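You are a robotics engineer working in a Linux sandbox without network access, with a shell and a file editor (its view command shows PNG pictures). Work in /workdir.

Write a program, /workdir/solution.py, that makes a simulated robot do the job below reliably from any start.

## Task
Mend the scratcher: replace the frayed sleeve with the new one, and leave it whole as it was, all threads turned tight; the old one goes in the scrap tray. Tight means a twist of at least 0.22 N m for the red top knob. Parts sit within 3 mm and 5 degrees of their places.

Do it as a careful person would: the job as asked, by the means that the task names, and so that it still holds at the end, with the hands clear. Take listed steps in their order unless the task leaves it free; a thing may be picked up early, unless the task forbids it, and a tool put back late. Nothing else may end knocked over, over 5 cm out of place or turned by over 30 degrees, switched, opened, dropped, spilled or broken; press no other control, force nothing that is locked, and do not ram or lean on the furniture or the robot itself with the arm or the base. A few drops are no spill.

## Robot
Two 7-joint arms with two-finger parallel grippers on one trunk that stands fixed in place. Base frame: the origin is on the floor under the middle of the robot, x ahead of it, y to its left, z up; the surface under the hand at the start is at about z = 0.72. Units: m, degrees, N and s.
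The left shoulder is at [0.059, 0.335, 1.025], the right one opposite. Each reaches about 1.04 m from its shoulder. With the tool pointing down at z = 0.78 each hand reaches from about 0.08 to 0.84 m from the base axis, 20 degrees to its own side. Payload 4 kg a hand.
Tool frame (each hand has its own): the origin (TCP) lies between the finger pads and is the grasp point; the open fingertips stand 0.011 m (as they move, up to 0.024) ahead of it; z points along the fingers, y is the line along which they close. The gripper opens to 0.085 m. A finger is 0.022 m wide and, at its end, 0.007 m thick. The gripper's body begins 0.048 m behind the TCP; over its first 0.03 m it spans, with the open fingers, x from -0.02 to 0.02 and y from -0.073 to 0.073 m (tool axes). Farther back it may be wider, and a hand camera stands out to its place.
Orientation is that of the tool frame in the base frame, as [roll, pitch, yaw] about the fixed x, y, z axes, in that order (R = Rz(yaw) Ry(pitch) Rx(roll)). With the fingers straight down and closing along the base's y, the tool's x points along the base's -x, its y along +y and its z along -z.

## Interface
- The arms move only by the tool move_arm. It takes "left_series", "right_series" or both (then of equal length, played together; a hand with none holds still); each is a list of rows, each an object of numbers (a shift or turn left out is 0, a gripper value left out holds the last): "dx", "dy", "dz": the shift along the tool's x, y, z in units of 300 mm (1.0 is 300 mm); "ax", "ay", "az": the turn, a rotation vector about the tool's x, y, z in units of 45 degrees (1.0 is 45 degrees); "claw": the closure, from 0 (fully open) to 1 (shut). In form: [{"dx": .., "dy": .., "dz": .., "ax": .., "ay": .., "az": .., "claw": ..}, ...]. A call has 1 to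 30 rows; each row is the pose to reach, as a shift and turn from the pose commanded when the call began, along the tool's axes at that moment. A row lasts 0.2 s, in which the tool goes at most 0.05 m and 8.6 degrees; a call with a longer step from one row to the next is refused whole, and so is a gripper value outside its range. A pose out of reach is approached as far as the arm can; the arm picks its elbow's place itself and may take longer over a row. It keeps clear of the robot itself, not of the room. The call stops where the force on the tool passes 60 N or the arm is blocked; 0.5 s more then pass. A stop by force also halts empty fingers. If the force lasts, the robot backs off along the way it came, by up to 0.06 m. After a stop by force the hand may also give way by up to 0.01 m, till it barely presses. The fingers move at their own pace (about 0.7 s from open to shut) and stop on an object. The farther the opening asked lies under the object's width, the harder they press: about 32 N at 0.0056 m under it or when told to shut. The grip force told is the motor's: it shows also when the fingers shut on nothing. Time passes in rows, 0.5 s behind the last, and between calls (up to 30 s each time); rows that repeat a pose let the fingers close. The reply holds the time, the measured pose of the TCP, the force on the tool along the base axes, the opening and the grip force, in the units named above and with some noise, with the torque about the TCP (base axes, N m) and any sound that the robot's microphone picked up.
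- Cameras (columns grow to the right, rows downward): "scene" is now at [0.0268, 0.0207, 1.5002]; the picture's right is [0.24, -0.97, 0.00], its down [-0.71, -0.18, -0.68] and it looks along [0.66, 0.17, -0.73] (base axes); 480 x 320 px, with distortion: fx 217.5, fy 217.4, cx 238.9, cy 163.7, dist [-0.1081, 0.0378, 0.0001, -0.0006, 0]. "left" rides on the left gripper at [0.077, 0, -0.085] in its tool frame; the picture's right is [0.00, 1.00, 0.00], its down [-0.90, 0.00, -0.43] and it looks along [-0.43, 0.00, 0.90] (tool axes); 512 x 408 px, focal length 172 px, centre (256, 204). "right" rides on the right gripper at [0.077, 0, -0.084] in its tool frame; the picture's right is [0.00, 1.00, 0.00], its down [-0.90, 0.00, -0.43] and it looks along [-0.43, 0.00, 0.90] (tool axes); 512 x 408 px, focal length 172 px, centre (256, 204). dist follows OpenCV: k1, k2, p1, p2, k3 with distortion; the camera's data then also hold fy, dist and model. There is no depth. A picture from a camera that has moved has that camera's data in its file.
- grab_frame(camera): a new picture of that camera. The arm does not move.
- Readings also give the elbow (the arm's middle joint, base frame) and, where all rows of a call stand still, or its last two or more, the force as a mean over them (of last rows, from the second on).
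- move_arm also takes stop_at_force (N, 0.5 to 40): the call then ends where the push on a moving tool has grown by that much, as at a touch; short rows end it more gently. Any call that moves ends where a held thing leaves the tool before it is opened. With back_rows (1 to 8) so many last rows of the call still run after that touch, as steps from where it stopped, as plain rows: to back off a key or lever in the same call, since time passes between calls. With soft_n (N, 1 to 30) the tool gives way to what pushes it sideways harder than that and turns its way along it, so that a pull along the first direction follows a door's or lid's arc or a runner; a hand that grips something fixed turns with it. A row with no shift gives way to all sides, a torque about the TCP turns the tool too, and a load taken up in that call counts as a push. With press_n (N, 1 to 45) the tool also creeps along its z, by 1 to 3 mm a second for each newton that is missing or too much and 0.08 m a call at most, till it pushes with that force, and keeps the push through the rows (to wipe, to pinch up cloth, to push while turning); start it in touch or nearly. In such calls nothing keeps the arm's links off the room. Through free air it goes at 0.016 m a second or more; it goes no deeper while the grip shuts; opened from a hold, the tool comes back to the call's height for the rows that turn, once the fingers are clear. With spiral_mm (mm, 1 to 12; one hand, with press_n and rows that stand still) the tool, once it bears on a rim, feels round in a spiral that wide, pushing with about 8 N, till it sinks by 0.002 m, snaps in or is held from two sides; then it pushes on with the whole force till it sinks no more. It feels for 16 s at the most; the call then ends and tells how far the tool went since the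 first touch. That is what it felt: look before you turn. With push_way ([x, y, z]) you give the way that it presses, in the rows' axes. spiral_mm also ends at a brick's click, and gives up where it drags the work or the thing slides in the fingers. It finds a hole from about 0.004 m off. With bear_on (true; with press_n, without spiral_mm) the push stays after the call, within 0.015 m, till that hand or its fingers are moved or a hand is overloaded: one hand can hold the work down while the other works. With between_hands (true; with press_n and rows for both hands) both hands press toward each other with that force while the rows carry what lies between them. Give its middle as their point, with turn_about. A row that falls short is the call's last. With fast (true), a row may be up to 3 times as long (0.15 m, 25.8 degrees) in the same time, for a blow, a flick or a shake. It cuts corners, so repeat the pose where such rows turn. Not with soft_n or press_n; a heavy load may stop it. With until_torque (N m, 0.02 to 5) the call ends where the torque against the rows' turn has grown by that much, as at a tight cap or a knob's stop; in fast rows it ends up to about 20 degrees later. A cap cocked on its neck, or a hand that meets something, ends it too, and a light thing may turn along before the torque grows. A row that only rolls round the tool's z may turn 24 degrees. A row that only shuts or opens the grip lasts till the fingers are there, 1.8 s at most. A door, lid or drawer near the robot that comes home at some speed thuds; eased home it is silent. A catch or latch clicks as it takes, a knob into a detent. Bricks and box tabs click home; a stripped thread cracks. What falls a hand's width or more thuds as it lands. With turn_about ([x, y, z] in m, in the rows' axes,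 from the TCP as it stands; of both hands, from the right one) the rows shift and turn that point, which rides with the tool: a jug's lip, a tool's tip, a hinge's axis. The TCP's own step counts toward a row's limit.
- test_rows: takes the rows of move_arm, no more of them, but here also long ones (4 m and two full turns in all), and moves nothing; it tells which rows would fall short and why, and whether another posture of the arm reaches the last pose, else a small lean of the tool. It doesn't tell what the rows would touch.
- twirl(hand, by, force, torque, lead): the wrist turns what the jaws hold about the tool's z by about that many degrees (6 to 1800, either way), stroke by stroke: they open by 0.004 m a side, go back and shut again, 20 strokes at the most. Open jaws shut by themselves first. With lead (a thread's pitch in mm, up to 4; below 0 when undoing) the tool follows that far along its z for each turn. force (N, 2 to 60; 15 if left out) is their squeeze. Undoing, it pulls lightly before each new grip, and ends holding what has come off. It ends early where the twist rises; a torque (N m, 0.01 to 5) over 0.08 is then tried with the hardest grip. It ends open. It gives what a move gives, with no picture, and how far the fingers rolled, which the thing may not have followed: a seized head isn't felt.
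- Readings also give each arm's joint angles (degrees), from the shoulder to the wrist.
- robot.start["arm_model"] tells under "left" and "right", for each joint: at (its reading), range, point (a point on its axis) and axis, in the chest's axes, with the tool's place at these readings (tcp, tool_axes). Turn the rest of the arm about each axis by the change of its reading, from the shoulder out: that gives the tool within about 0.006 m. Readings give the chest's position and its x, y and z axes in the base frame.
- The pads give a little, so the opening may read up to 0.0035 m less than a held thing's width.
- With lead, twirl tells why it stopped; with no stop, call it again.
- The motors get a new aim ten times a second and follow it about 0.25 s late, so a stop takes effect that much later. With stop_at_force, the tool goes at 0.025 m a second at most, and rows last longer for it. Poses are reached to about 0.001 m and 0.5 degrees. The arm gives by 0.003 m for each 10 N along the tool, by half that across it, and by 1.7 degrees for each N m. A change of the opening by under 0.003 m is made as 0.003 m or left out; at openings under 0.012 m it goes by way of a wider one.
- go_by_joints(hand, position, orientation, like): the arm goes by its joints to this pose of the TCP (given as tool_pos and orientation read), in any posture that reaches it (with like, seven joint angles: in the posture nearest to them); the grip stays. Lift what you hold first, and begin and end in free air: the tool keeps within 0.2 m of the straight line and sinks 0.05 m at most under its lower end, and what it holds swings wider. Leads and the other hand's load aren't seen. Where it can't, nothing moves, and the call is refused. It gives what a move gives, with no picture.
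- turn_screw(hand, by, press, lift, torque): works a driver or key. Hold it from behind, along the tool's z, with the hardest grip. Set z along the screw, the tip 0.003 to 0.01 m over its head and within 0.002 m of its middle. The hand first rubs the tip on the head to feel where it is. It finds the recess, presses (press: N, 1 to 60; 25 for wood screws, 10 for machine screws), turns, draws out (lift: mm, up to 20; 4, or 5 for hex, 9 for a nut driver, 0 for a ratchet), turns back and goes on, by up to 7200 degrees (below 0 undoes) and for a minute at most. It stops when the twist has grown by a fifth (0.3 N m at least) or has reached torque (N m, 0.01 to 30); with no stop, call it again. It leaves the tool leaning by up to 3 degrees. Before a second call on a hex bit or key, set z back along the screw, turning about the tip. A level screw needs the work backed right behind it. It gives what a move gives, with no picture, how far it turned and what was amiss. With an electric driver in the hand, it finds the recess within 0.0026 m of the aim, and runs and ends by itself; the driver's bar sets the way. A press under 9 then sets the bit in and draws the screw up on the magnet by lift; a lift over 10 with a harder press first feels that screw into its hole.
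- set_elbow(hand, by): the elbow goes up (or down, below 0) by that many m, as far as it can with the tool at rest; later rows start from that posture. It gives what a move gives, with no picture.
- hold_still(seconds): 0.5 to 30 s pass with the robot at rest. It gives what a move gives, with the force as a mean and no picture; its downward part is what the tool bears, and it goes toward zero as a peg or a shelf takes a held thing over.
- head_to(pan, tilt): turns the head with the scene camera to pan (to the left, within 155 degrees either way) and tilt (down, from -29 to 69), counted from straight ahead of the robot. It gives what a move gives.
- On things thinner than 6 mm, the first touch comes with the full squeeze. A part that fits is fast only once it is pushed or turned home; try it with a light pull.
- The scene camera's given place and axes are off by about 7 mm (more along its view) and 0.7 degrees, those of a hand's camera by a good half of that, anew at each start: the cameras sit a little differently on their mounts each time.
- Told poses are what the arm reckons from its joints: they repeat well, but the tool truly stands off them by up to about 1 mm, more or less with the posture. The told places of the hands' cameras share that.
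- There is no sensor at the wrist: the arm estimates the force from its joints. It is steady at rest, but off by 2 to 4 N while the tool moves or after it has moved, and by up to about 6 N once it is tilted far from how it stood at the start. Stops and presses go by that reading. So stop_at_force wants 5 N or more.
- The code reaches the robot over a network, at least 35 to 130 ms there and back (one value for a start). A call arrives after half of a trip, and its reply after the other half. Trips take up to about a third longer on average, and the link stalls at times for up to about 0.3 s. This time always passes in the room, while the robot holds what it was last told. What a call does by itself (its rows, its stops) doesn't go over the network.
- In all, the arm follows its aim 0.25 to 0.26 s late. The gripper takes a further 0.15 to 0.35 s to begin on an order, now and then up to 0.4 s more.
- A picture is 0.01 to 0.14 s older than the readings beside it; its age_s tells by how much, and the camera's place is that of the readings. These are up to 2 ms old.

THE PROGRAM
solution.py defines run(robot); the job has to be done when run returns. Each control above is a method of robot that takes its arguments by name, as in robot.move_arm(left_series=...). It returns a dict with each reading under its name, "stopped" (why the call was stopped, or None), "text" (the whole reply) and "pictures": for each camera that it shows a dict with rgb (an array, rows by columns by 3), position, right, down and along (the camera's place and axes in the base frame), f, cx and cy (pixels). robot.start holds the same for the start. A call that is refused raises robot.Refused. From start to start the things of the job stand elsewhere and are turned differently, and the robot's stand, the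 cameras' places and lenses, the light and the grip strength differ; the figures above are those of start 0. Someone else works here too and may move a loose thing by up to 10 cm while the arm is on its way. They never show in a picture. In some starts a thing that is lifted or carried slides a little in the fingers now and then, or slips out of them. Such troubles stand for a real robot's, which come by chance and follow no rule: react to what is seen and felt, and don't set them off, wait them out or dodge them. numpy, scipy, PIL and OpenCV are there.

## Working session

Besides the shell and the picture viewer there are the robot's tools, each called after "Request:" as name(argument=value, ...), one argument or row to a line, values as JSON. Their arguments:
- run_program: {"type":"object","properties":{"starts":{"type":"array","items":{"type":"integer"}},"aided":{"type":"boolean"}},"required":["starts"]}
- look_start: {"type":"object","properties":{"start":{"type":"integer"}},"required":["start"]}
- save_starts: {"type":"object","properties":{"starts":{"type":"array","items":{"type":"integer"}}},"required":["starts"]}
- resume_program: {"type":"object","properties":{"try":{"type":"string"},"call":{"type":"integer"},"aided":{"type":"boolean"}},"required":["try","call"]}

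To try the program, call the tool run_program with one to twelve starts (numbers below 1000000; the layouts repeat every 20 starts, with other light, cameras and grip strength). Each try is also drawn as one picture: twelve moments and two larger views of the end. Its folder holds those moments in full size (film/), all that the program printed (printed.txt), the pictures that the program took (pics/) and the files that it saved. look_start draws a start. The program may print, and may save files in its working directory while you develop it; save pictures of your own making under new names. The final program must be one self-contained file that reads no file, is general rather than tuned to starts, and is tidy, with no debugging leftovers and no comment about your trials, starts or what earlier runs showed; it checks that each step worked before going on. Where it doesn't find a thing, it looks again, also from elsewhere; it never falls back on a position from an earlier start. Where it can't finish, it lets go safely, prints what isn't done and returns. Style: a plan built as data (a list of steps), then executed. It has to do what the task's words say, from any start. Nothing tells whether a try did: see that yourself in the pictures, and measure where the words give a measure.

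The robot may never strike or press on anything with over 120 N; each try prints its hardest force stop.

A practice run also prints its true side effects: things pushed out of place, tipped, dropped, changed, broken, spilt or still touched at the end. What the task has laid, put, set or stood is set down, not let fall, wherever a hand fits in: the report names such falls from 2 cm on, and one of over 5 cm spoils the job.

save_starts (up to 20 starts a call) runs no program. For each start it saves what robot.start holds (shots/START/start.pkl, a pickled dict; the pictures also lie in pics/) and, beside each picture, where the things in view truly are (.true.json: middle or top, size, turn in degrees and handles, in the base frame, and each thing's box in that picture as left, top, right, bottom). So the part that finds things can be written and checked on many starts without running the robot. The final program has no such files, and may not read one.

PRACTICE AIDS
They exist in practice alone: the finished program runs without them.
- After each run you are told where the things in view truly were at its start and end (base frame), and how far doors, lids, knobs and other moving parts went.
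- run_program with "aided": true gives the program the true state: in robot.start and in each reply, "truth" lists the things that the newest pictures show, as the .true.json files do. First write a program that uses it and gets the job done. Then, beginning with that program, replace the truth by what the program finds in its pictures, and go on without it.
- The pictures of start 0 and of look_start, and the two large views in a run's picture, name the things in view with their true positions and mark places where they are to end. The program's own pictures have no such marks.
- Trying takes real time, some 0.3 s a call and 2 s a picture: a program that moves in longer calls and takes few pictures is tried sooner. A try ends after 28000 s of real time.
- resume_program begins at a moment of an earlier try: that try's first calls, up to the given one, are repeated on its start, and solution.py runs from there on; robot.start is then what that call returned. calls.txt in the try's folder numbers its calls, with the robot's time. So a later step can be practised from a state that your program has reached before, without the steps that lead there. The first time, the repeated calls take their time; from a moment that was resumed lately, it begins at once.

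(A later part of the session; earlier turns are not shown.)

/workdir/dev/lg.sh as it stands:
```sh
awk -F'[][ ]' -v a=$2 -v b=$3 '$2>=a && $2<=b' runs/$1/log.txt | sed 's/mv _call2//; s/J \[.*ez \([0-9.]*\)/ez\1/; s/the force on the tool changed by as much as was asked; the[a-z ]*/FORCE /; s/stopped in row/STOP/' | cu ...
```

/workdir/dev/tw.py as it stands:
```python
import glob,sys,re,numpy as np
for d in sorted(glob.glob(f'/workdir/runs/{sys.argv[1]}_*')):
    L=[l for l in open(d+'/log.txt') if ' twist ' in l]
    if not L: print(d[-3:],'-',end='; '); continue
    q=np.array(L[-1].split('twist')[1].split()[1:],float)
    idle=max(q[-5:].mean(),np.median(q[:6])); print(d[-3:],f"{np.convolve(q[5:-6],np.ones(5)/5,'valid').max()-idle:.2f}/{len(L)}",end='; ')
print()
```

Request:
run_program(
  starts=[132,133,134,135,136,137,138,139,140,141,142,143],
)

```text
start 132: the program ran to its end; ended at 646 s after 315 calls; force stops 0; side effects: none; picture: runs/038_start132/film.png
truly, at the start (base frame, m): scratcher base middle [0.355, -0.129, 0.822], turned -88.0 degrees; new sleeve middle [0.457, -0.381, 0.759], turned 128.0 degrees; wooden collar middle [0.355, -0.129, 0.827], turned -88.0 degrees; blue sleeve middle [0.355, -0.129, 0.873], turned -88.0 degrees; red top knob middle [0.355, -0.129, 0.932], turned -88.0 degrees; frayed sleeve middle [0.355, -0.129, 0.781], turned -88.0 degrees; claw scrap top [0.49, 0.31, 0.724], turned -90.0 degrees; leaflet middle [0.719, 0.232, 0.853], turned -78.0 degrees
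truly, at the end (base frame, m): scratcher base middle [0.358, -0.13, 0.822], turned -76.0 degrees; new sleeve middle [0.359, -0.131, 0.781], turned 176.0 degrees; wooden collar middle [0.359, -0.131, 0.827], turned -61.0 degrees; blue sleeve middle [0.358, -0.131, 0.873], turned -33.0 degrees; red top knob middle [0.358, -0.13, 0.932], turned -86.0 degrees; frayed sleeve middle [0.491, 0.31, 0.763], turned -41.0 degrees; claw scrap top [0.49, 0.31, 0.724], turned -90.0 degrees; scrap tray middle [0.49, 0.31, 0.737], turned -90.0 degrees; leaflet middle [0.719, 0.232, 0.853], turned -78.0 degrees
[315] The scratcher is mended.

start 133: the program ran to its end; ended at 1111 s after 546 calls; force stops 0; side effects: none; picture: runs/038_start133/film.png
truly, at the start (base frame, m): scratcher base middle [0.419, -0.061, 0.822], turned -87.0 degrees; new sleeve middle [0.459, -0.343, 0.759], turned -14.0 degrees; wooden collar middle [0.419, -0.061, 0.827], turned -87.0 degrees; blue sleeve middle [0.419, -0.061, 0.873], turned -87.0 degrees; red top knob middle [0.419, -0.061, 0.932], turned -87.0 degrees; frayed sleeve middle [0.419, -0.061, 0.781], turned -87.0 degrees; claw scrap top [0.49, 0.36, 0.724], turned -90.0 degrees; leaflet middle [0.702, 0.293, 0.853], turned -83.0 degrees; scrap tray middle [0.49, 0.36, 0.737], turned -90.0 degrees
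truly, at the end (base frame, m): scratcher base middle [0.42, -0.063, 0.822], turned -89.0 degrees; new sleeve middle [0.42, -0.063, 0.781], turned -5.0 degrees; wooden collar middle [0.42, -0.063, 0.827], turned -91.0 degrees; blue sleeve middle [0.42, -0.062, 0.873], turned -90.0 degrees; red top knob middle [0.42, -0.063, 0.932], turned -73.0 degrees; frayed sleeve middle [0.49, 0.365, 0.763], turned -51.0 degrees; claw scrap top [0.49, 0.36, 0.724], turned -90.0 degrees; scrap tray middle [0.49, 0.36, 0.737], turned -90.0 degrees; leaflet middle [0.702, 0.293, 0.853], turned -83.0 degrees
[135]   the frayed sleeve slipped out of the left hand
[180]   the new sleeve slipped out of the right hand
[295]   the red knob slipped out of the right hand
[355]   the red knob slipped out of the right hand
[438]   the red knob slipped out of the right hand
[546] The scratcher is mended.

start 134: the program ran to its end; ended at 674 s after 332 calls; force stops 0; side effects: none; picture: runs/038_start134/film.png
truly, at the start (base frame, m): scratcher base middle [0.522, 0.073, 0.822], turned -101.0 degrees; new sleeve middle [0.631, -0.199, 0.759], turned -71.0 degrees; wooden collar middle [0.522, 0.073, 0.827], turned -101.0 degrees; blue sleeve middle [0.522, 0.073, 0.873], turned -101.0 degrees; red top knob middle [0.522, 0.073, 0.932], turned -101.0 degrees; frayed sleeve middle [0.522, 0.073, 0.781], turned -101.0 degrees; claw scrap top [0.59, 0.41, 0.724], turned -90.0 degrees
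truly, at the end (base frame, m): scratcher base middle [0.522, 0.074, 0.822], turned -101.0 degrees; new sleeve middle [0.522, 0.073, 0.781], turned -47.0 degrees; wooden collar middle [0.522, 0.074, 0.827], turned -78.0 degrees; blue sleeve middle [0.522, 0.074, 0.873], turned -95.0 degrees; red top knob middle [0.522, 0.074, 0.932], turned -159.0 degrees; frayed sleeve middle [0.585, 0.413, 0.763], turned -57.0 degrees; claw scrap top [0.59, 0.41, 0.724], turned -90.0 degrees; scrap tray middle [0.59, 0.41, 0.737], turned -90.0 degrees
[96]   the blue sleeve slipped out of the left hand
[332] The scratcher is mended.

start 135: the program ran to its end; ended at 610 s after 308 calls; force stops 0; side effects: none; picture: runs/038_start135/film.png
truly, at the start (base frame, m): scratcher base middle [0.529, -0.207, 0.822], turned -120.0 degrees; new sleeve middle [0.647, -0.495, 0.759], turned 70.0 degrees; wooden collar middle [0.529, -0.207, 0.827], turned -120.0 degrees; blue sleeve middle [0.529, -0.207, 0.873], turned -120.0 degrees; red top knob middle [0.529, -0.207, 0.932], turned -120.0 degrees; frayed sleeve middle [0.529, -0.207, 0.781], turned -120.0 degrees; claw scrap top [0.64, 0.26, 0.724], turned -90.0 degrees; scrap tray middle [0.64, 0.26, 0.737], turned -90.0 degrees; leaflet middle [0.872, 0.159, 0.853], turned -101.0 degrees
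truly, at the end (base frame, m): scratcher base middle [0.529, -0.208, 0.822], turned -120.0 degrees; new sleeve middle [0.529, -0.208, 0.781], turned 114.0 degrees; wooden collar middle [0.529, -0.208, 0.827], turned -121.0 degrees; blue sleeve middle [0.529, -0.209, 0.873], turned -121.0 degrees; red top knob middle [0.529, -0.208, 0.932], turned -111.0 degrees; frayed sleeve middle [0.645, 0.264, 0.763], turned -85.0 degrees; claw scrap top [0.64, 0.26, 0.724], turned -90.0 degrees; scrap tray middle [0.64, 0.26, 0.737], turned -90.0 degrees
[308] The scratcher is mended.

start 136: the program ran to its end; ended at 654 s after 307 calls; force stops 0; side effects: none; picture: runs/038_start136/film.png
truly, at the start (base frame, m): scratcher base middle [0.471, -0.083, 0.822], turned -16.0 degrees; new sleeve middle [0.517, -0.539, 0.759], turned -23.0 degrees; wooden collar middle [0.471, -0.083, 0.827], turned -16.0 degrees; blue sleeve middle [0.471, -0.083, 0.873], turned -16.0 degrees; red top knob middle [0.471, -0.083, 0.932], turned -16.0 degrees; frayed sleeve middle [0.471, -0.083, 0.781], turned -16.0 degrees; claw scrap top [0.54, 0.26, 0.724], turned -90.0 degrees
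truly, at the end (base frame, m): scratcher base middle [0.472, -0.085, 0.822], turned -16.0 degrees; new sleeve middle [0.471, -0.086, 0.781], turned 36.0 degrees; wooden collar middle [0.472, -0.085, 0.827], turned -32.0 degrees; blue sleeve middle [0.472, -0.086, 0.873], turned -16.0 degrees; red top knob middle [0.472, -0.085, 0.932], turned -12.0 degrees; frayed sleeve middle [0.543, 0.254, 0.763], turned 10.0 degrees; claw scrap top [0.54, 0.26, 0.724], turned -90.0 degrees; scrap tray middle [0.54, 0.26, 0.737], turned -90.0 degrees
[307] The scratcher is mended.

start 137: the program ran to its end; ended at 669 s after 335 calls; force stops 0; side effects: none; picture: runs/038_start137/film.png
truly, at the start (base frame, m): scratcher base middle [0.467, -0.044, 0.822], turned -46.0 degrees; new sleeve middle [0.585, -0.305, 0.759], turned 83.0 degrees; wooden collar middle [0.467, -0.044, 0.827], turned -46.0 degrees; blue sleeve middle [0.467, -0.044, 0.873], turned -46.0 degrees; red top knob middle [0.467, -0.044, 0.932], turned -46.0 degrees; frayed sleeve middle [0.467, -0.044, 0.781], turned -46.0 degrees; claw scrap top [0.54, 0.36, 0.724], turned -90.0 degrees; scrap tray middle [0.54, 0.36, 0.737], turned -90.0 degrees
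truly, at the end (base frame, m): scratcher base middle [0.468, -0.047, 0.822], turned -47.0 degrees; new sleeve middle [0.468, -0.047, 0.781], turned 115.0 degrees; wooden collar middle [0.467, -0.047, 0.827], turned -48.0 degrees; blue sleeve middle [0.468, -0.047, 0.873], turned -47.0 degrees; red top knob middle [0.468, -0.047, 0.932], turned 16.0 degrees; frayed sleeve middle [0.54, 0.353, 0.763], turned -11.0 degrees; claw scrap top [0.54, 0.36, 0.724], turned -90.0 degrees; scrap tray middle [0.54, 0.36, 0.737], turned -90.0 degrees; leaflet middle [0.768, 0.344, 0.853], turned -80.0 degrees
[292]   the hand cannot turn the knob
[335] The scratcher is mended.

start 138: the program ran to its end; ended at 649 s after 322 calls; force stops 0; side effects: none; picture: runs/038_start138/film.png
truly, at the start (base frame, m): scratcher base middle [0.596, -0.11, 0.822], turned -27.0 degrees; new sleeve middle [0.709, -0.358, 0.759], turned 139.0 degrees; wooden collar middle [0.596, -0.11, 0.827], turned -27.0 degrees; blue sleeve middle [0.596, -0.11, 0.873], turned -27.0 degrees; red top knob middle [0.596, -0.11, 0.932], turned -27.0 degrees; frayed sleeve middle [0.596, -0.11, 0.781], turned -27.0 degrees; claw scrap top [0.64, 0.31, 0.724], turned -90.0 degrees
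truly, at the end (base frame, m): scratcher base middle [0.596, -0.11, 0.822], turned -27.0 degrees; new sleeve middle [0.597, -0.11, 0.781], turned 167.0 degrees; wooden collar middle [0.597, -0.11, 0.827], turned -28.0 degrees; blue sleeve middle [0.597, -0.11, 0.873], turned -27.0 degrees; red top knob middle [0.596, -0.11, 0.932], turned -28.0 degrees; frayed sleeve middle [0.646, 0.31, 0.763], turned -1.0 degrees; claw scrap top [0.64, 0.311, 0.724], turned -90.0 degrees; scrap tray middle [0.64, 0.311, 0.737], turned -90.0 degrees
[131]   the frayed sleeve slipped out of the left hand
[322] The scratcher is mended.

start 139: the program ran to its end; ended at 813 s after 399 calls; force stops 0; side effects: none; picture: runs/038_start139/film.png
truly, at the start (base frame, m): scratcher base middle [0.682, -0.061, 0.822], turned -13.0 degrees; new sleeve middle [0.755, -0.272, 0.759], turned 109.0 degrees; wooden collar middle [0.682, -0.061, 0.827], turned -13.0 degrees; blue sleeve middle [0.682, -0.061, 0.873], turned -13.0 degrees; red top knob middle [0.682, -0.061, 0.932], turned -13.0 degrees; frayed sleeve middle [0.682, -0.061, 0.781], turned -13.0 degrees; claw scrap top [0.64, 0.36, 0.724], turned -90.0 degrees
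truly, at the end (base frame, m): scratcher base middle [0.681, -0.062, 0.822], turned -12.0 degrees; new sleeve middle [0.68, -0.062, 0.781], turned 130.0 degrees; wooden collar middle [0.681, -0.063, 0.827], turned 8.0 degrees; blue sleeve middle [0.68, -0.062, 0.873], turned -10.0 degrees; red top knob middle [0.681, -0.062, 0.932], turned 45.0 degrees; frayed sleeve middle [0.637, 0.369, 0.763], turned 15.0 degrees; claw scrap top [0.64, 0.36, 0.724], turned -90.0 degrees; scrap tray middle [0.64, 0.36, 0.737], turned -90.0 degrees
[215]   the wooden collar slipped out of the right hand
[399] The scratcher is mended.

start 140: the program ran to its end; ended at 650 s after 311 calls; force stops 0; side effects: none; picture: runs/038_start140/film.png
truly, at the start (base frame, m): scratcher base middle [0.654, 0.107, 0.822], turned -96.0 degrees; new sleeve middle [0.711, -0.093, 0.759], turned 14.0 degrees; wooden collar middle [0.654, 0.107, 0.827], turned -96.0 degrees; blue sleeve middle [0.654, 0.107, 0.873], turned -96.0 degrees; red top knob middle [0.654, 0.107, 0.932], turned -96.0 degrees; frayed sleeve middle [0.654, 0.107, 0.781], turned -96.0 degrees; claw scrap top [0.64, 0.46, 0.724], turned -90.0 degrees
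truly, at the end (base frame, m): scratcher base middle [0.655, 0.107, 0.822], turned -96.0 degrees; new sleeve middle [0.656, 0.106, 0.781], turned 28.0 degrees; wooden collar middle [0.656, 0.107, 0.827], turned -94.0 degrees; blue sleeve middle [0.656, 0.107, 0.873], turned -97.0 degrees; red top knob middle [0.655, 0.107, 0.932], turned -94.0 degrees; frayed sleeve middle [0.649, 0.465, 0.763], turned -63.0 degrees; claw scrap top [0.64, 0.46, 0.724], turned -90.0 degrees; scrap tray middle [0.64, 0.46, 0.737], turned -90.0 degrees
[311] The scratcher is mended.

start 141: the program ran to its end; ended at 610 s after 304 calls; force stops 0; side effects: none; picture: runs/038_start141/film.png
truly, at the start (base frame, m): scratcher base middle [0.586, -0.154, 0.822], turned -93.0 degrees; new sleeve middle [0.77, -0.335, 0.759], turned -7.0 degrees; wooden collar middle [0.586, -0.154, 0.827], turned -93.0 degrees; blue sleeve middle [0.586, -0.154, 0.873], turned -93.0 degrees; red top knob middle [0.586, -0.154, 0.932], turned -93.0 degrees; frayed sleeve middle [0.586, -0.154, 0.781], turned -93.0 degrees; claw scrap top [0.59, 0.31, 0.724], turned -90.0 degrees
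truly, at the end (base frame, m): scratcher base middle [0.586, -0.155, 0.822], turned -94.0 degrees; new sleeve middle [0.586, -0.155, 0.781], turned 21.0 degrees; wooden collar middle [0.585, -0.155, 0.827], turned -95.0 degrees; blue sleeve middle [0.586, -0.155, 0.873], turned -94.0 degrees; red top knob middle [0.586, -0.155, 0.932], turned -90.0 degrees; frayed sleeve middle [0.59, 0.304, 0.763], turned -67.0 degrees; claw scrap top [0.59, 0.31, 0.724], turned -90.0 degrees; scrap tray middle [0.59, 0.31, 0.737], turned -90.0 degrees
[304] The scratcher is mended.

start 142: the program ran to its end; ended at 629 s after 308 calls; force stops 0; side effects: none; picture: runs/038_start142/film.png
truly, at the start (base frame, m): scratcher base middle [0.594, -0.037, 0.822], turned -147.0 degrees; new sleeve middle [0.764, -0.548, 0.759], turned -162.0 degrees; wooden collar middle [0.594, -0.037, 0.827], turned -147.0 degrees; blue sleeve middle [0.594, -0.037, 0.873], turned -147.0 degrees; red top knob middle [0.594, -0.037, 0.932], turned -147.0 degrees; frayed sleeve middle [0.594, -0.037, 0.781], turned -147.0 degrees; claw scrap top [0.69, 0.31, 0.724], turned -90.0 degrees
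truly, at the end (base frame, m): scratcher base middle [0.594, -0.037, 0.822], turned -147.0 degrees; new sleeve middle [0.594, -0.037, 0.781], turned -122.0 degrees; wooden collar middle [0.594, -0.038, 0.827], turned -148.0 degrees; blue sleeve middle [0.595, -0.038, 0.873], turned -150.0 degrees; red top knob middle [0.594, -0.037, 0.932], turned 71.0 degrees; frayed sleeve middle [0.678, 0.311, 0.763], turned -120.0 degrees; scrap tray middle [0.69, 0.31, 0.737], turned -90.0 degrees
[168]   the new sleeve slipped out of the right hand
[308] The scratcher is mended.

start 143: the program ran to its end; ended at 636 s after 317 calls; force stops 0; side effects: none; picture: runs/038_start143/film.png
truly, at the start (base frame, m): scratcher base middle [0.552, -0.104, 0.822], turned -76.0 degrees; new sleeve middle [0.8, -0.128, 0.759], turned 134.0 degrees; wooden collar middle [0.552, -0.104, 0.827], turned -76.0 degrees; blue sleeve middle [0.552, -0.104, 0.873], turned -76.0 degrees; red top knob middle [0.552, -0.104, 0.932], turned -76.0 degrees; frayed sleeve middle [0.552, -0.104, 0.781], turned -76.0 degrees; claw scrap top [0.64, 0.36, 0.724], turned -90.0 degrees
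truly, at the end (base frame, m): scratcher base middle [0.552, -0.104, 0.822], turned -77.0 degrees; new sleeve middle [0.552, -0.104, 0.781], turned 153.0 degrees; wooden collar middle [0.552, -0.104, 0.827], turned -80.0 degrees; blue sleeve middle [0.552, -0.105, 0.873], turned -78.0 degrees; red top knob middle [0.552, -0.104, 0.932], turned -70.0 degrees; frayed sleeve middle [0.631, 0.364, 0.763], turned -36.0 degrees; claw scrap top [0.64, 0.36, 0.724], turned -90.0 degrees; scrap tray middle [0.64, 0.36, 0.737], turned -90.0 degrees
[317] The scratcher is mended.
```

```bash
cd /workdir && python3 dev/tw.py 038; grep -h twist runs/038_start{132,137,139,142}/log.txt; sh dev/lg.sh 038_start137 258 304 150 | grep -v "see find\|travel"; grep -h "see plate" runs/038_start132/log.txt | head -0
```

```text
132 0.35/1; 133 0.38/1; 134 0.55/1; 135 0.45/1; 136 0.55/1; 137 0.37/1; 138 0.45/1; 139 0.41/1; 140 0.54/1; 141 0.48/1; 142 0.54/1; 143 0.40/1; 
[309 630s]  twist True 0.16 0.15 0.07 0.12 0.17 0.10 0.23 0.49 0.43 0.28 0.25 0.29 0.36 0.40 0.74 0.75 -0.02 0.25 0.18 0.21 0.10 0.07
[329 653s]  twist True -0.05 -0.15 -0.31 -0.18 -0.14 -0.17 -0.16 0.07 -0.12 0.02 0.16 0.26 0.16 0.12 0.19 0.18 0.22 0.26 0.30 -0.04 -0.22 -0.21 -0.16 -0.11 0.00
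[395 807s]  twist True 0.11 0.17 0.04 -0.04 0.09 -0.17 0.14 0.39 0.21 0.20 0.27 -0.41 -0.03 0.24 0.51 0.53 0.47 0.65 -0.18 0.13 -0.14 -0.10 -0.21 -0.05
[302 614s]  twist True -0.13 -0.12 -0.04 -0.06 0.10 -0.06 -0.05 0.49 0.76 0.61 0.59 0.34 -0.11 -0.11 0.08 0.00 0.04 0.09
[258 513s]  mv seat_knob r 1 [0.4685, -0.0464, 0.9551] F [-0.9, -1.0, -1.8] Tz -0.27 w 0.0459 16.9 ez1.36  
[259 515s]  mv lower r 7 [0.4687, -0.0474, 0.9429] F [0.0, 0.0, -1.2] Tz -0.2 w 0.0459 16.9 ez1.36 STOP 5 (right hand): FORCE 
[260 515s]  see load red knob True change (-0.1 -0.2 0.0) err [ 0.4685 -0.0475  0.9345] lean 0.1 true None
[261 516s]  mv grip r 1 [0.4687, -0.0473, 0.9429] F [-0.5, -2.3, -1.3] Tz -0.17 w 0.0459 17.2 ez1.36  
[262 523s]  mv revolve r 12 [0.4684, -0.0458, 0.9416] F [-1.4, 0.3, 3.6] Tz -0.17 w 0.0459 16.6 ez1.38  
[263 525s]  mv grip r 1 [0.4684, -0.0457, 0.9416] F [-1.1, 0.9, -1.4] Tz -0.19 w 0.0644 0.0 ez1.38  
[264 531s]  mv revolve r 14 [0.4683, -0.0468, 0.9394] F [-0.7, 0.4, -1.1] Tz 0.02 w 0.0644 0.0 ez1.27  
[265 532s]  mv pinch r 1 [0.468, -0.0477, 0.9399] F [-1.1, 0.3, -0.1] Tz -0.11 w 0.0644 0.1 ez1.27  
[266 533s]  mv grip r 1 [0.4678, -0.0465, 0.9404] F [-1.0, 2.1, -0.8] Tz -0.18 w 0.0477 18.3 ez1.27  
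[267 538s]  mv revolve r 14 [0.4677, -0.047, 0.9391] F [-1.3, 3.8, -1.3] Tz -0.2 w 0.0477 18.6 ez1.27  
[268 539s]  mv grip r 1 [0.4689, -0.0481, 0.9393] F [-0.9, -0.1, -1.3] Tz -0.17 w 0.0644 0.0 ez1.27  
[269 544s]  mv revolve r 14 [0.4686, -0.0482, 0.9392] F [-0.8, 0.2, -1.3] Tz -0.28 w 0.0644 0.1 ez1.27  
[270 545s]  mv pinch r 1 [0.4685, -0.0481, 0.9401] F [-0.4, 0.2, -0.5] Tz -0.17 w 0.0644 0.0 ez1.28  
[271 547s]  mv grip r 1 [0.468, -0.0464, 0.9408] F [1.5, 3.6, -0.5] Tz -0.23 w 0.0474 18.7 ez1.28  
[272 552s]  mv revolve r 14 [0.4677, -0.0468, 0.9395] F [-2.2, 1.8, 0.4] Tz -0.02 w 0.0474 19.0 ez1.25  
[273 553s]  mv grip r 1 [0.4685, -0.0477, 0.939] F [0.4, -0.4, -0.8] Tz -0.12 w 0.0644 0.0 ez1.25  
[274 558s]  mv revolve r 14 [0.4689, -0.048, 0.9389] F [-0.4, 0.3, -0.4] Tz -0.07 w 0.0644 0.0 ez1.25  
[275 559s]  mv grip r 1 [0.4686, -0.0463, 0.9399] F [0.7, 2.7, 1.2] Tz -0.16 w 0.0462 18.1 ez1.25  
[276 564s]  mv revolve r 14 [0.4681, -0.0462, 0.9386] F [-1.0, 0.8, -1.8] Tz -0.11 w 0.0462 18.4 ez1.25  
[277 566s]  mv grip r 1 [0.4686, -0.048, 0.9378] F [-0.5, -0.3, -0.2] Tz -0.02 w 0.0644 0.0 ez1.25  
[278 571s]  mv revolve r 14 [0.4689, -0.0479, 0.9388] F [0.7, 0.3, 0.6] Tz -0.2 w 0.0644 0.1 ez1.25  
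[279 572s]  mv grip r 1 [0.4686, -0.0467, 0.9391] F [-0.9, 3.0, 0.8] Tz -0.12 w 0.0477 18.6 ez1.25  
[280 577s]  mv revolve r 14 [0.4681, -0.0462, 0.9376] F [0.7, 1.6, -0.3] Tz -0.19 w 0.0477 18.4 ez1.25  
[281 578s]  mv grip r 1 [0.4684, -0.0481, 0.9373] F [-0.2, 0.4, -0.7] Tz -0.01 w 0.0644 0.0 ez1.25  
[282 583s]  mv revolve r 14 [0.4688, -0.048, 0.9372] F [-0.3, 0.4, -0.5] Tz -0.04 w 0.0644 0.0 ez1.28  
[283 585s]  mv grip r 1 [0.4681, -0.0464, 0.9373] F [0.7, 3.4, -1.0] Tz -0.12 w 0.0477 18.6 ez1.28  
[284 590s]  mv revolve r 14 [0.4682, -0.0467, 0.9358] F [-1.2, 2.3, -1.5] Tz -0.19 w 0.0474 18.3 ez1.25  
[285 591s]  mv grip r 1 [0.4683, -0.0478, 0.9362] F [0.2, 0.7, -0.6] Tz -0.21 w 0.0644 0.1 ez1.25  
[286 596s]  mv revolve r 14 [0.4691, -0.0476, 0.9367] F [-0.6, 0.5, -1.0] Tz -0.26 w 0.0644 0.0 ez1.28  
[287 598s]  mv grip r 1 [0.4685, -0.0466, 0.9365] F [-0.1, 3.1, -0.1] Tz -0.25 w 0.0462 18.6 ez1.28  
[288 603s]  mv revolve r 14 [0.4679, -0.047, 0.9353] F [-1.6, 0.2, -1.5] Tz 0.28 w 0.0474 20.6 ez1.27  
[289 604s]  mv grip r 1 [0.4689, -0.0475, 0.9349] F [-0.8, -0.8, -1.5] Tz -0.06 w 0.064 0.1 ez1.27  
[290 606s]  mv revolve r 5 [0.4694, -0.0484, 0.9351] F [-0.8, 0.8, -1.6] Tz -0.18 w 0.064 0.1 ez1.38  
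[291 607s]  mv grip r 1 [0.4686, -0.047, 0.9349] F [-0.4, 2.1, -1.6] Tz -0.32 w 0.0477 18.4 ez1.38  
[292 609s]  mv revolve r 5 [0.4677, -0.0472, 0.9349] F [-3.0, -1.1, 1.4] Tz -0.39 w 0.0462 4.0 ez1.29 STOP 5 (right hand): the held thing left the too
[292 609s] ##   the hand cannot turn the knob
[293 611s]  mv grip r 1 [0.4677, -0.0473, 0.935] F [-1.7, -1.3, -0.6] Tz -0.46 w 0.0851 0.1 ez1.29  
[294 613s]  mv recover r 4 [0.4675, -0.047, 0.9746] F [-0.5, -0.2, -1.9] Tz -0.29 w 0.0851 0.0 ez1.3  
[295 613s]  see plate head NONE
[299 622s]  mv reach_round r 5 [0.4683, -0.0477, 0.9354] F [0.4, -0.1, -0.5] Tz -0.08 w 0.0851 0.0 ez1.38  
[301 623s]  mv grip r 1 [0.4683, -0.048, 0.9353] F [0.1, -0.3, -0.4] Tz -0.1 w 0.0644 0.1 ez1.38  
[302 625s]  mv grip r 1 [0.4678, -0.048, 0.9354] F [-1.0, -1.3, 1.1] Tz 0.05 w 0.0462 18.8 ez1.38  
[303 629s]  mv revolve r 9 [0.4679, -0.0472, 0.935] F [-1.1, -0.5, 2.1] Tz -0.14 w 0.0459 15.5 ez1.26  
[304 630s]  mv grip r 1 [0.4677, -0.0474, 0.9341] F [-0.7, -0.1, -0.6] Tz -0.1 w 0.0644 0.1 ez1.26  
```

```bash
cd /workdir; ls; ls dev dev/src; cat dev/build.sh; wc -l dev/src/*.py dev/hooks.py
```

```text
__pycache__
dev
pics
runs
shots
solution.py
start0
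dev:
build.sh
e1.py
e10.py
e11.py
e2.py
e3.py
e4.py
e5.py
e6.py
e7.py
e8.py
e9.py
ed.py
ev_both.py
ev_head.py
ev_head2.py
ev_held.py
ev_knob.py
ev_lean.py
ev_lying.py
ev_lying2.py
ev_plate.py
ev_plate2.py
ev_stand.py
ev_stand2.py
ev_tray.py
exp_drop.py
exp_lay.py
exp_resume.py
exp_torque.py
hooks.py
kin.py
lg.sh
lib0.py
line.py
main.py
mont.py
quiet.sh
resume.json
show.py
src
src_v2
t1.py
t2.py
t3.py
t4.py
t5.py
t6.py
t_cal.py
t_head.py
t_map.py
turns.py
tw.py
v.py

dev/src:
a_head.py
b_vision.py
c_arm.py
d_scene.py
e_job.py
cd /workdir/dev; python3 -c "
import glob
open('main.py','w').write('\\n\\n\\n'.join(open(f).read().strip() for f in sorted(glob.glob('src/[a-z]_*.py')))+'\\n')" 
if [ "$1" = final ]; then cp main.py ../solution.py; else cat main.py hooks.py $@ > ../solution.py; fi
python3 -m pyflakes main.py 2>/dev/null; python3 -m py_compile ../solution.py; wc -l main.py; date
  143 dev/src/a_head.py
  453 dev/src/b_vision.py
  251 dev/src/c_arm.py
  255 dev/src/d_scene.py
  691 dev/src/e_job.py
   94 dev/hooks.py
 1887 total
```

```bash
cd /workdir; cat dev/src/a_head.py; cat dev/src/c_arm.py
```

```text
"""Mend the scratcher: swap its frayed sleeve for the new one and screw the knob tight again.

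The head camera maps the table; the hand cameras, calibrated on the red knob, measure each
part just before it is taken and again in the fingers. PLAN, at the end, lists the steps.
Lengths are in metres and angles in degrees, in the robot's base frame.
"""
from dataclasses import dataclass, field

import cv2
import numpy as np
from scipy.optimize import least_squares
from scipy.spatial.transform import Rotation

UP = np.array([0.0, 0.0, 1.0])

# Sizes and heights of the things of the job.
TABLE = 0.72
PLATE_HALF, PLATE_TOP = 0.11, TABLE + 0.022
POST_TOP, STUD_TOP = TABLE + 0.192, TABLE + 0.204
POST_RADIUS, STUD_RADIUS, BORE, BEVEL = 0.008, 0.004, 0.0085, 0.0023
FLAT_RADIUS = 0.0187
TRAY_HALF, TRAY_FLOOR, TRAY_RIM = (0.075, 0.065), TABLE + 0.004, TABLE + 0.035
CLUTTER_TOP = TABLE + 0.27
PITCH, MOUTH = 0.00125, TABLE + 0.215  # the knob's thread, and the height of its centre where that begins
TIGHT = 0.22  # N m


@dataclass(eq=False)
class Part:
    """A loose part of the scratcher. The knob's centre is that of its ball."""
    name: str
    colour: str
    radius: float
    below: float  # from the centre to the underside
    above: float  # from the centre to the top
    seat: float  # height of the centre on the post
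    place: str = 'post'  # 'post', 'table', 'hand', 'tray' or 'unknown'
    centre: np.ndarray = None
    axis: np.ndarray = field(default_factory=UP.copy)

    @property
    def is_ball(self):
        return self.colour == 'red'

    @property
    def is_thin(self):
        return self.above < 0.01

    @property
    def stands(self):
        return self.axis[2] > 0.98

    @property
    def opening(self):
        """How wide the fingers must be to get round the part where there is little room."""
        return 2 * self.radius + 0.016

    def depth(self, axis):
        """How far the part reaches below its centre when its axis points this way."""
        lean = np.radians(lean_of(axis))
        if self.is_ball:
            return self.radius if lean > 0.7 else self.below * np.cos(lean) + FLAT_RADIUS * np.sin(lean)
        return self.below * abs(np.cos(lean)) + self.radius * np.sin(lean)


@dataclass
class Sighting:
    centre: np.ndarray
    axis: np.ndarray
    score: float


def best_of(sightings):
    return max(filter(None, sightings), key=lambda sighting: sighting.score, default=None)


def make_parts():
    return {
        'knob': Part('red knob', 'red', 0.024, 0.015, 0.024, POST_TOP + 0.015),
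        'blue': Part('blue sleeve', 'blue', 0.028, 0.039, 0.039, PLATE_TOP + 0.131),
        'collar': Part('wooden collar', 'wood', 0.0297, 0.007, 0.007, PLATE_TOP + 0.085),
        'frayed': Part('frayed sleeve', 'brown', 0.028, 0.039, 0.039, PLATE_TOP + 0.039),
        'new': Part('new sleeve', 'beige', 0.028, 0.039, 0.039, PLATE_TOP + 0.039, 'unknown'),
    }


class Trouble(Exception):
    """A step did not work out; it may be tried again."""


class Lost(Trouble):
    """A part is gone from the table; there is no use in trying again."""


# ---------------------------------------------------------------- geometry

def norm(vectors):
    return np.linalg.norm(vectors, axis=-1)


def unit(vectors):
    return vectors / np.maximum(norm(vectors), 1e-12)[..., None]


def at_height(point, z):
    return np.array([point[0], point[1], z])


def level(heading):
    """The horizontal unit vector with this heading (or one for each of several)."""
    angle = np.radians(heading)
    return np.stack([np.cos(angle), np.sin(angle), np.zeros_like(angle)], axis=-1)


def heading_of(vector):
    return np.degrees(np.arctan2(vector[1], vector[0]))


def wrap(angle):
    return (angle + 180) % 360 - 180


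def lean_of(axis):
    return np.degrees(np.arccos(np.clip(axis[2], -1, 1)))


def turn_between(start, end):
    """The shortest rotation that takes one unit vector to another."""
    about = np.cross(start, end) + [1e-9, 0, 0]
    return Rotation.from_rotvec(unit(about) * np.arctan2(norm(about), start @ end))


def attitude(heading, tilt, roll=0.0):
    """The tool pointing down, tilted towards the heading; with no roll its camera is on top."""
    angles = np.stack(np.broadcast_arrays(heading, 180 - tilt, 180 + roll), axis=-1)
    return Rotation.from_euler('ZYZ', angles, degrees=True)


def facing(rotation):
    """The heading of an attitude."""
    return heading_of(rotation.apply([0, 1.0, 0])) + 90


# ---------------------------------------------------------------- the arms

OPEN = 0.085
WRIST = 0.31  # from the TCP back to the wrist
REACH = np.array([0.305, 0.723])  # how near to the shoulder and how far from it the wrist can be
HIGH = STUD_TOP + 0.07  # a TCP this high clears the whole scratcher
TRANSIT = CLUTTER_TOP + 0.03  # and this high, everything on the table
GUARD = 12.0  # N: ends a move that should meet nothing
SIDE_TILT = 65.0  # sleeves are held from the side, so that the post can pass through them
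SLANT = 35.0  # the tilt at which the knob is held where the arm cannot get straight above it
HARD_PINCH, LIGHT_PINCH, LOOSE_PINCH = 0.039, 0.0445, 0.064  # openings asked round the knob
REST_JOINTS = [-20, 6, 14, 100, -28, 72, 87]

CAMERA = np.array([0.077, 0.0, -0.085])  # in tool axes

# The open hand and the wrist as spheres in tool axes: x, y, z, radius.
HAND = np.array([[x, y * side, z, r] for side in (-1, 1) for x, y, z, r in (
    (0.006, 0.045, 0.012, 0.007), (-0.006, 0.045, 0.012, 0.007), (0, 0.049, -0.008, 0.013),
    (0, 0.053, -0.035, 0.02), (0, 0.053, -0.065, 0.022))]
    + [[0, 0, -0.09, 0.042], [0.077, 0, -0.095, 0.028]]
    + [[0, 0, z, 0.05] for z in np.arange(-0.14, -0.35, -0.04)])


def narrowed(opening):
    """The spheres of the hand with its fingers partly closed."""
    spheres = HAND.copy()
    spheres[:, 1] -= np.sign(HAND[:, 1]) * (HAND[:, 2] > -0.02) * (OPEN - opening) / 2
    return spheres


class Link:
    """The robot's controls, keeping the newest readings."""

    def __init__(self, robot):
        self.robot = robot
        self.readings = dict(robot.start)

    def call(self, control, **arguments):
        try:
            reply = getattr(self.robot, control)(**arguments)
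        except self.robot.Refused as refusal:
            raise Trouble(f'{control} was refused: {refusal}') from refusal
        self.readings.update(reply)
        return reply

    def look(self, camera, mount=np.zeros(7)):
        return View(self.call('grab_frame', camera=camera)['pictures'][camera], mount)


class Arm:
    """One arm with its hand, its camera and the part that it holds."""

    def __init__(self, link, side):
        self.link, self.side = link, side
        self.sign = 1 if side == 'left' else -1
        self.shoulder = np.array([0.06, 0.335 * self.sign, 1.025])
        self.mount = np.zeros(7)
        self.resting = False
        self.missed = []  # poses that turned out to be blocked or out of reach
        self.load = None
        self.load_centre, self.load_axis = np.zeros(3), -UP  # in tool axes
        self.aim = self.pose()  # rows count from the commanded pose, which is kept here

    def read(self, name):
        return np.array(self.link.readings[f'{self.side}_{name}'], float)

    def pose(self):
        return self.read('tool_pos'), Rotation.from_euler('xyz', self.read('orientation'), degrees=True)

    def look(self):
        return self.link.look(self.side, self.mount)

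    def distance(self, point):
        return norm((point - self.shoulder)[:2])

    def reaches(self, position, rotation):
        for spot, turn in self.missed:
            if norm(position - spot) < 0.04 and (rotation * turn.inv()).magnitude() < 0.2:
                return False
        return REACH[0] < norm(position - rotation.apply(UP * WRIST) - self.shoulder) < REACH[1]

    def reachable(self, position, rotation):
        """The pose, shifted horizontally by as much as it takes to come within reach."""
        wrist = position - rotation.apply(UP * WRIST) - self.shoulder
        limits = np.sqrt(np.maximum((REACH + [0.001, -0.001]) ** 2 - wrist[2] ** 2, 0))
        return position + unit(at_height(wrist, 0)) * (np.clip(norm(wrist[:2]), *limits) - norm(wrist[:2])), rotation

    def heading(self, point, swing):
        """The heading at a point that is swung inwards by so much from straight out."""
        return heading_of(point - self.shoulder) - self.sign * swing

    def swing(self, position, rotation):
        return wrap(self.sign * (self.heading(position, 0) - facing(rotation)))

    @staticmethod
    def swings(swing, tilt):
        """Whether the wrist can take up this swing with the tool so tilted."""
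        least, most = (-140, 160) if tilt < 10 else (-70, 115) if tilt <= 45 else (10, 115)
        return least <= swing <= most

    def easy_swing(self, point):
        return np.interp(self.distance(point), [0.36, 0.5, 0.6, 0.7, 0.8, 0.9], [85, 55, 45, 40, 35, 25])

    def between(self, start, end, pace):
        """Poses along a straight line, turning the way that keeps the wrist from winding up."""
        yaw = wrap(self.heading(end[0], 0) - self.heading(start[0], 0))
        yaw -= self.sign * (self.swing(*end) - self.swing(*start))
        rest = (start[1].inv() * Rotation.from_euler('z', -yaw, degrees=True) * end[1]).as_rotvec()
        count = int(max(norm(end[0] - start[0]) / pace, (abs(yaw) + np.degrees(norm(rest))) / 8)) + 1
        return [(start[0] + share * (end[0] - start[0]),
                 Rotation.from_euler('z', share * yaw, degrees=True) * start[1] * Rotation.from_rotvec(share * rest))
                for share in np.arange(1, count + 1) / count]

    @staticmethod
    def row(shift=(0, 0, 0), turn=(0, 0, 0)):
        return dict(zip(('dx', 'dy', 'dz', 'ax', 'ay', 'az'),
                        [float(s) / 0.3 for s in shift] + [float(t) / 45 for t in turn]))

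    def play(self, rows, end, **options):
        """Run rows that lead to the pose `end`; tells why they stopped, if they did."""
        self.resting = False
        stopped = self.link.call('move_arm', **{f'{self.side}_series': rows}, **options)['stopped']
        position, rotation = self.pose()
        miss, twist = position - end[0], (rotation * end[1].inv()).as_rotvec()
        if stopped or 'press_n' in options or norm(miss) > 0.004 or norm(twist) > 0.03:
            self.aim = position, rotation
        else:
            share = 0.25 if norm(self.read('contact_force')) < 6 else 0.0
            self.aim = end[0] + share * miss, Rotation.from_rotvec(share * twist) * end[1]
        part = self.load
        if part and self.read('grip_width') < 2 * part.radius - 0.0068:
            part.place, part.centre, self.load = 'unknown', self.load_pose()[0], None
            raise Trouble(f'the {part.name} slipped out of the {self.side} hand')
        return stopped

    def try_move(self, *poses, pace=0.04, slack=0.008, **options):
        """Go through the poses in straight lines; tells why it stopped short, if it did."""
        path = []
        for start, end in zip((self.aim,) + poses, poses):
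            path += self.between(start, end, pace)
        path[:-1] = [self.reachable(*pose) for pose in path[:-1]]
        while path:
            position, rotation = self.aim
            turns = [(rotation.inv() * pose[1]).as_rotvec(degrees=True) for pose in path[:30]]
            count = next((i for i, turn in enumerate(turns) if norm(turn) > 160), len(turns))
            rows = [self.row(rotation.inv().apply(pose[0] - position), turn)
                    for pose, turn in zip(path[:count], turns)]
            stopped = self.play(rows, path[count - 1], **options)
            if stopped:
                return stopped
            if norm(self.aim[0] - path[count - 1][0]) > (0.02 if path[count:] else slack):
                self.missed.append(path[count - 1])
                return 'the pose is out of reach'
            path = path[count:]
        return None

    def move(self, *poses, **options):
        stopped = self.try_move(*poses, **options)
        if stopped:
            raise Trouble(f'the {self.side} arm did not get there: {stopped}')

    def creep(self, *poses):
        """A slow move among the things, which a light touch ends."""
        self.move(*poses, pace=0.01, stop_at_force=GUARD)

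    def shifted(self, shift):
        return self.aim[0] + shift, self.aim[1]

    def lower(self, depth, force=6.0):
        """Go down by at most `depth`; tells whether something was touched."""
        return bool(self.try_move(self.shifted(-UP * depth), pace=0.005, stop_at_force=force))

    def travel(self, position, rotation, **options):
        """Go to a pose above the things, by way of a safe height."""
        here, held = self.aim
        lifted = [self.reachable(at_height(spot, max(spot[2], TRANSIT)), turn)
                  for spot, turn in ((here, held), (position, rotation))]
        self.move(*lifted * bool(norm((position - here)[:2]) > 0.03), (position, rotation), **options)

    def grip(self, width):
        self.play([{'claw': 1 - width / OPEN}], self.aim)
        return float(self.read('grip_width'))

    def open(self):
        if self.read('grip_width') < OPEN - 0.004:
            self.grip(OPEN)

    def rest(self):
        """Go to a pose and posture in which the arm neither hides the table nor hinders the other."""
        if self.resting:
            return
        position, rotation = np.array([0.45, 0.42 * self.sign, 1.08]), attitude(-45 * self.sign, 25)
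        if self.aim[0][2] < HIGH + 0.05:
            self.travel(position, rotation)
        if abs(self.read('joint angles') - REST_JOINTS).max() > 30:
            self.link.call('go_by_joints', hand=self.side, position=position.tolist(), like=REST_JOINTS,
                           orientation=rotation.as_euler('xyz', degrees=True).tolist())
            self.aim = self.pose()
        if norm(self.aim[0] - position) > 0.005:
            self.move((position, rotation))
        self.resting = True

    def note_load(self, part, centre, axis):
        position, rotation = self.pose()
        self.load, part.place = part, 'hand'
        self.load_centre, self.load_axis = rotation.inv().apply(centre - position), rotation.inv().apply(axis)

    def load_pose(self):
        """Centre and axis of the held part."""
        position, rotation = self.pose()
        return position + rotation.apply(self.load_centre), rotation.apply(self.load_axis)

    def placing(self, centre, rotation):
        """The pose with this rotation that brings the held part's centre to a place."""
        return centre - rotation.apply(self.load_centre), rotation

    def upright(self, rotation):
        """The nearest rotation in which the held part stands upright."""
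        return turn_between(rotation.apply(self.load_axis), UP) * rotation

    def feel_down(self, force, width_mm):
        """Press the held part down and let it feel round for the post."""
        way = self.aim[1].inv().apply(-UP).tolist()
        self.play([self.row()] * 3, self.aim, press_n=force, spiral_mm=width_mm, push_way=way)

    def room_to_turn(self, centre, sense):
        """How far the hand can turn about the vertical through `centre` (+1: anticlockwise)."""
        position, rotation = self.aim
        limit = 160 if lean_of(rotation.apply(-UP)) < 5 else 75
        most = limit + sense * self.sign * self.swing(position, rotation)
        for angle in range(0, int(most), 2):
            turn = Rotation.from_euler('z', sense * (angle + 2), degrees=True)
            if not self.reaches(centre + turn.apply(position - centre), turn * rotation):
                return angle
        return max(most, 0)

    def revolve(self, centre, angle, rise=0.0, **options):
        """Turn about the vertical through `centre`, anticlockwise from above, while rising."""
        position, rotation = self.aim
        way = rotation.inv().apply(UP)
        if lean_of(-way) < 5:
            step, way, centre = 24.0, -UP, position
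        else:
            step = 8.0
            options['turn_about'] = rotation.inv().apply(centre - position).tolist()
        count = int(abs(angle) / step) + 1
        rows = [self.row(way * rise * i / count, way * angle * i / count) for i in range(1, count + 1)]
        turn = Rotation.from_rotvec(rotation.apply(way) * angle, degrees=True)
        return self.play(rows, (centre + turn.apply(position - centre) + UP * rise, turn * rotation), **options)
```

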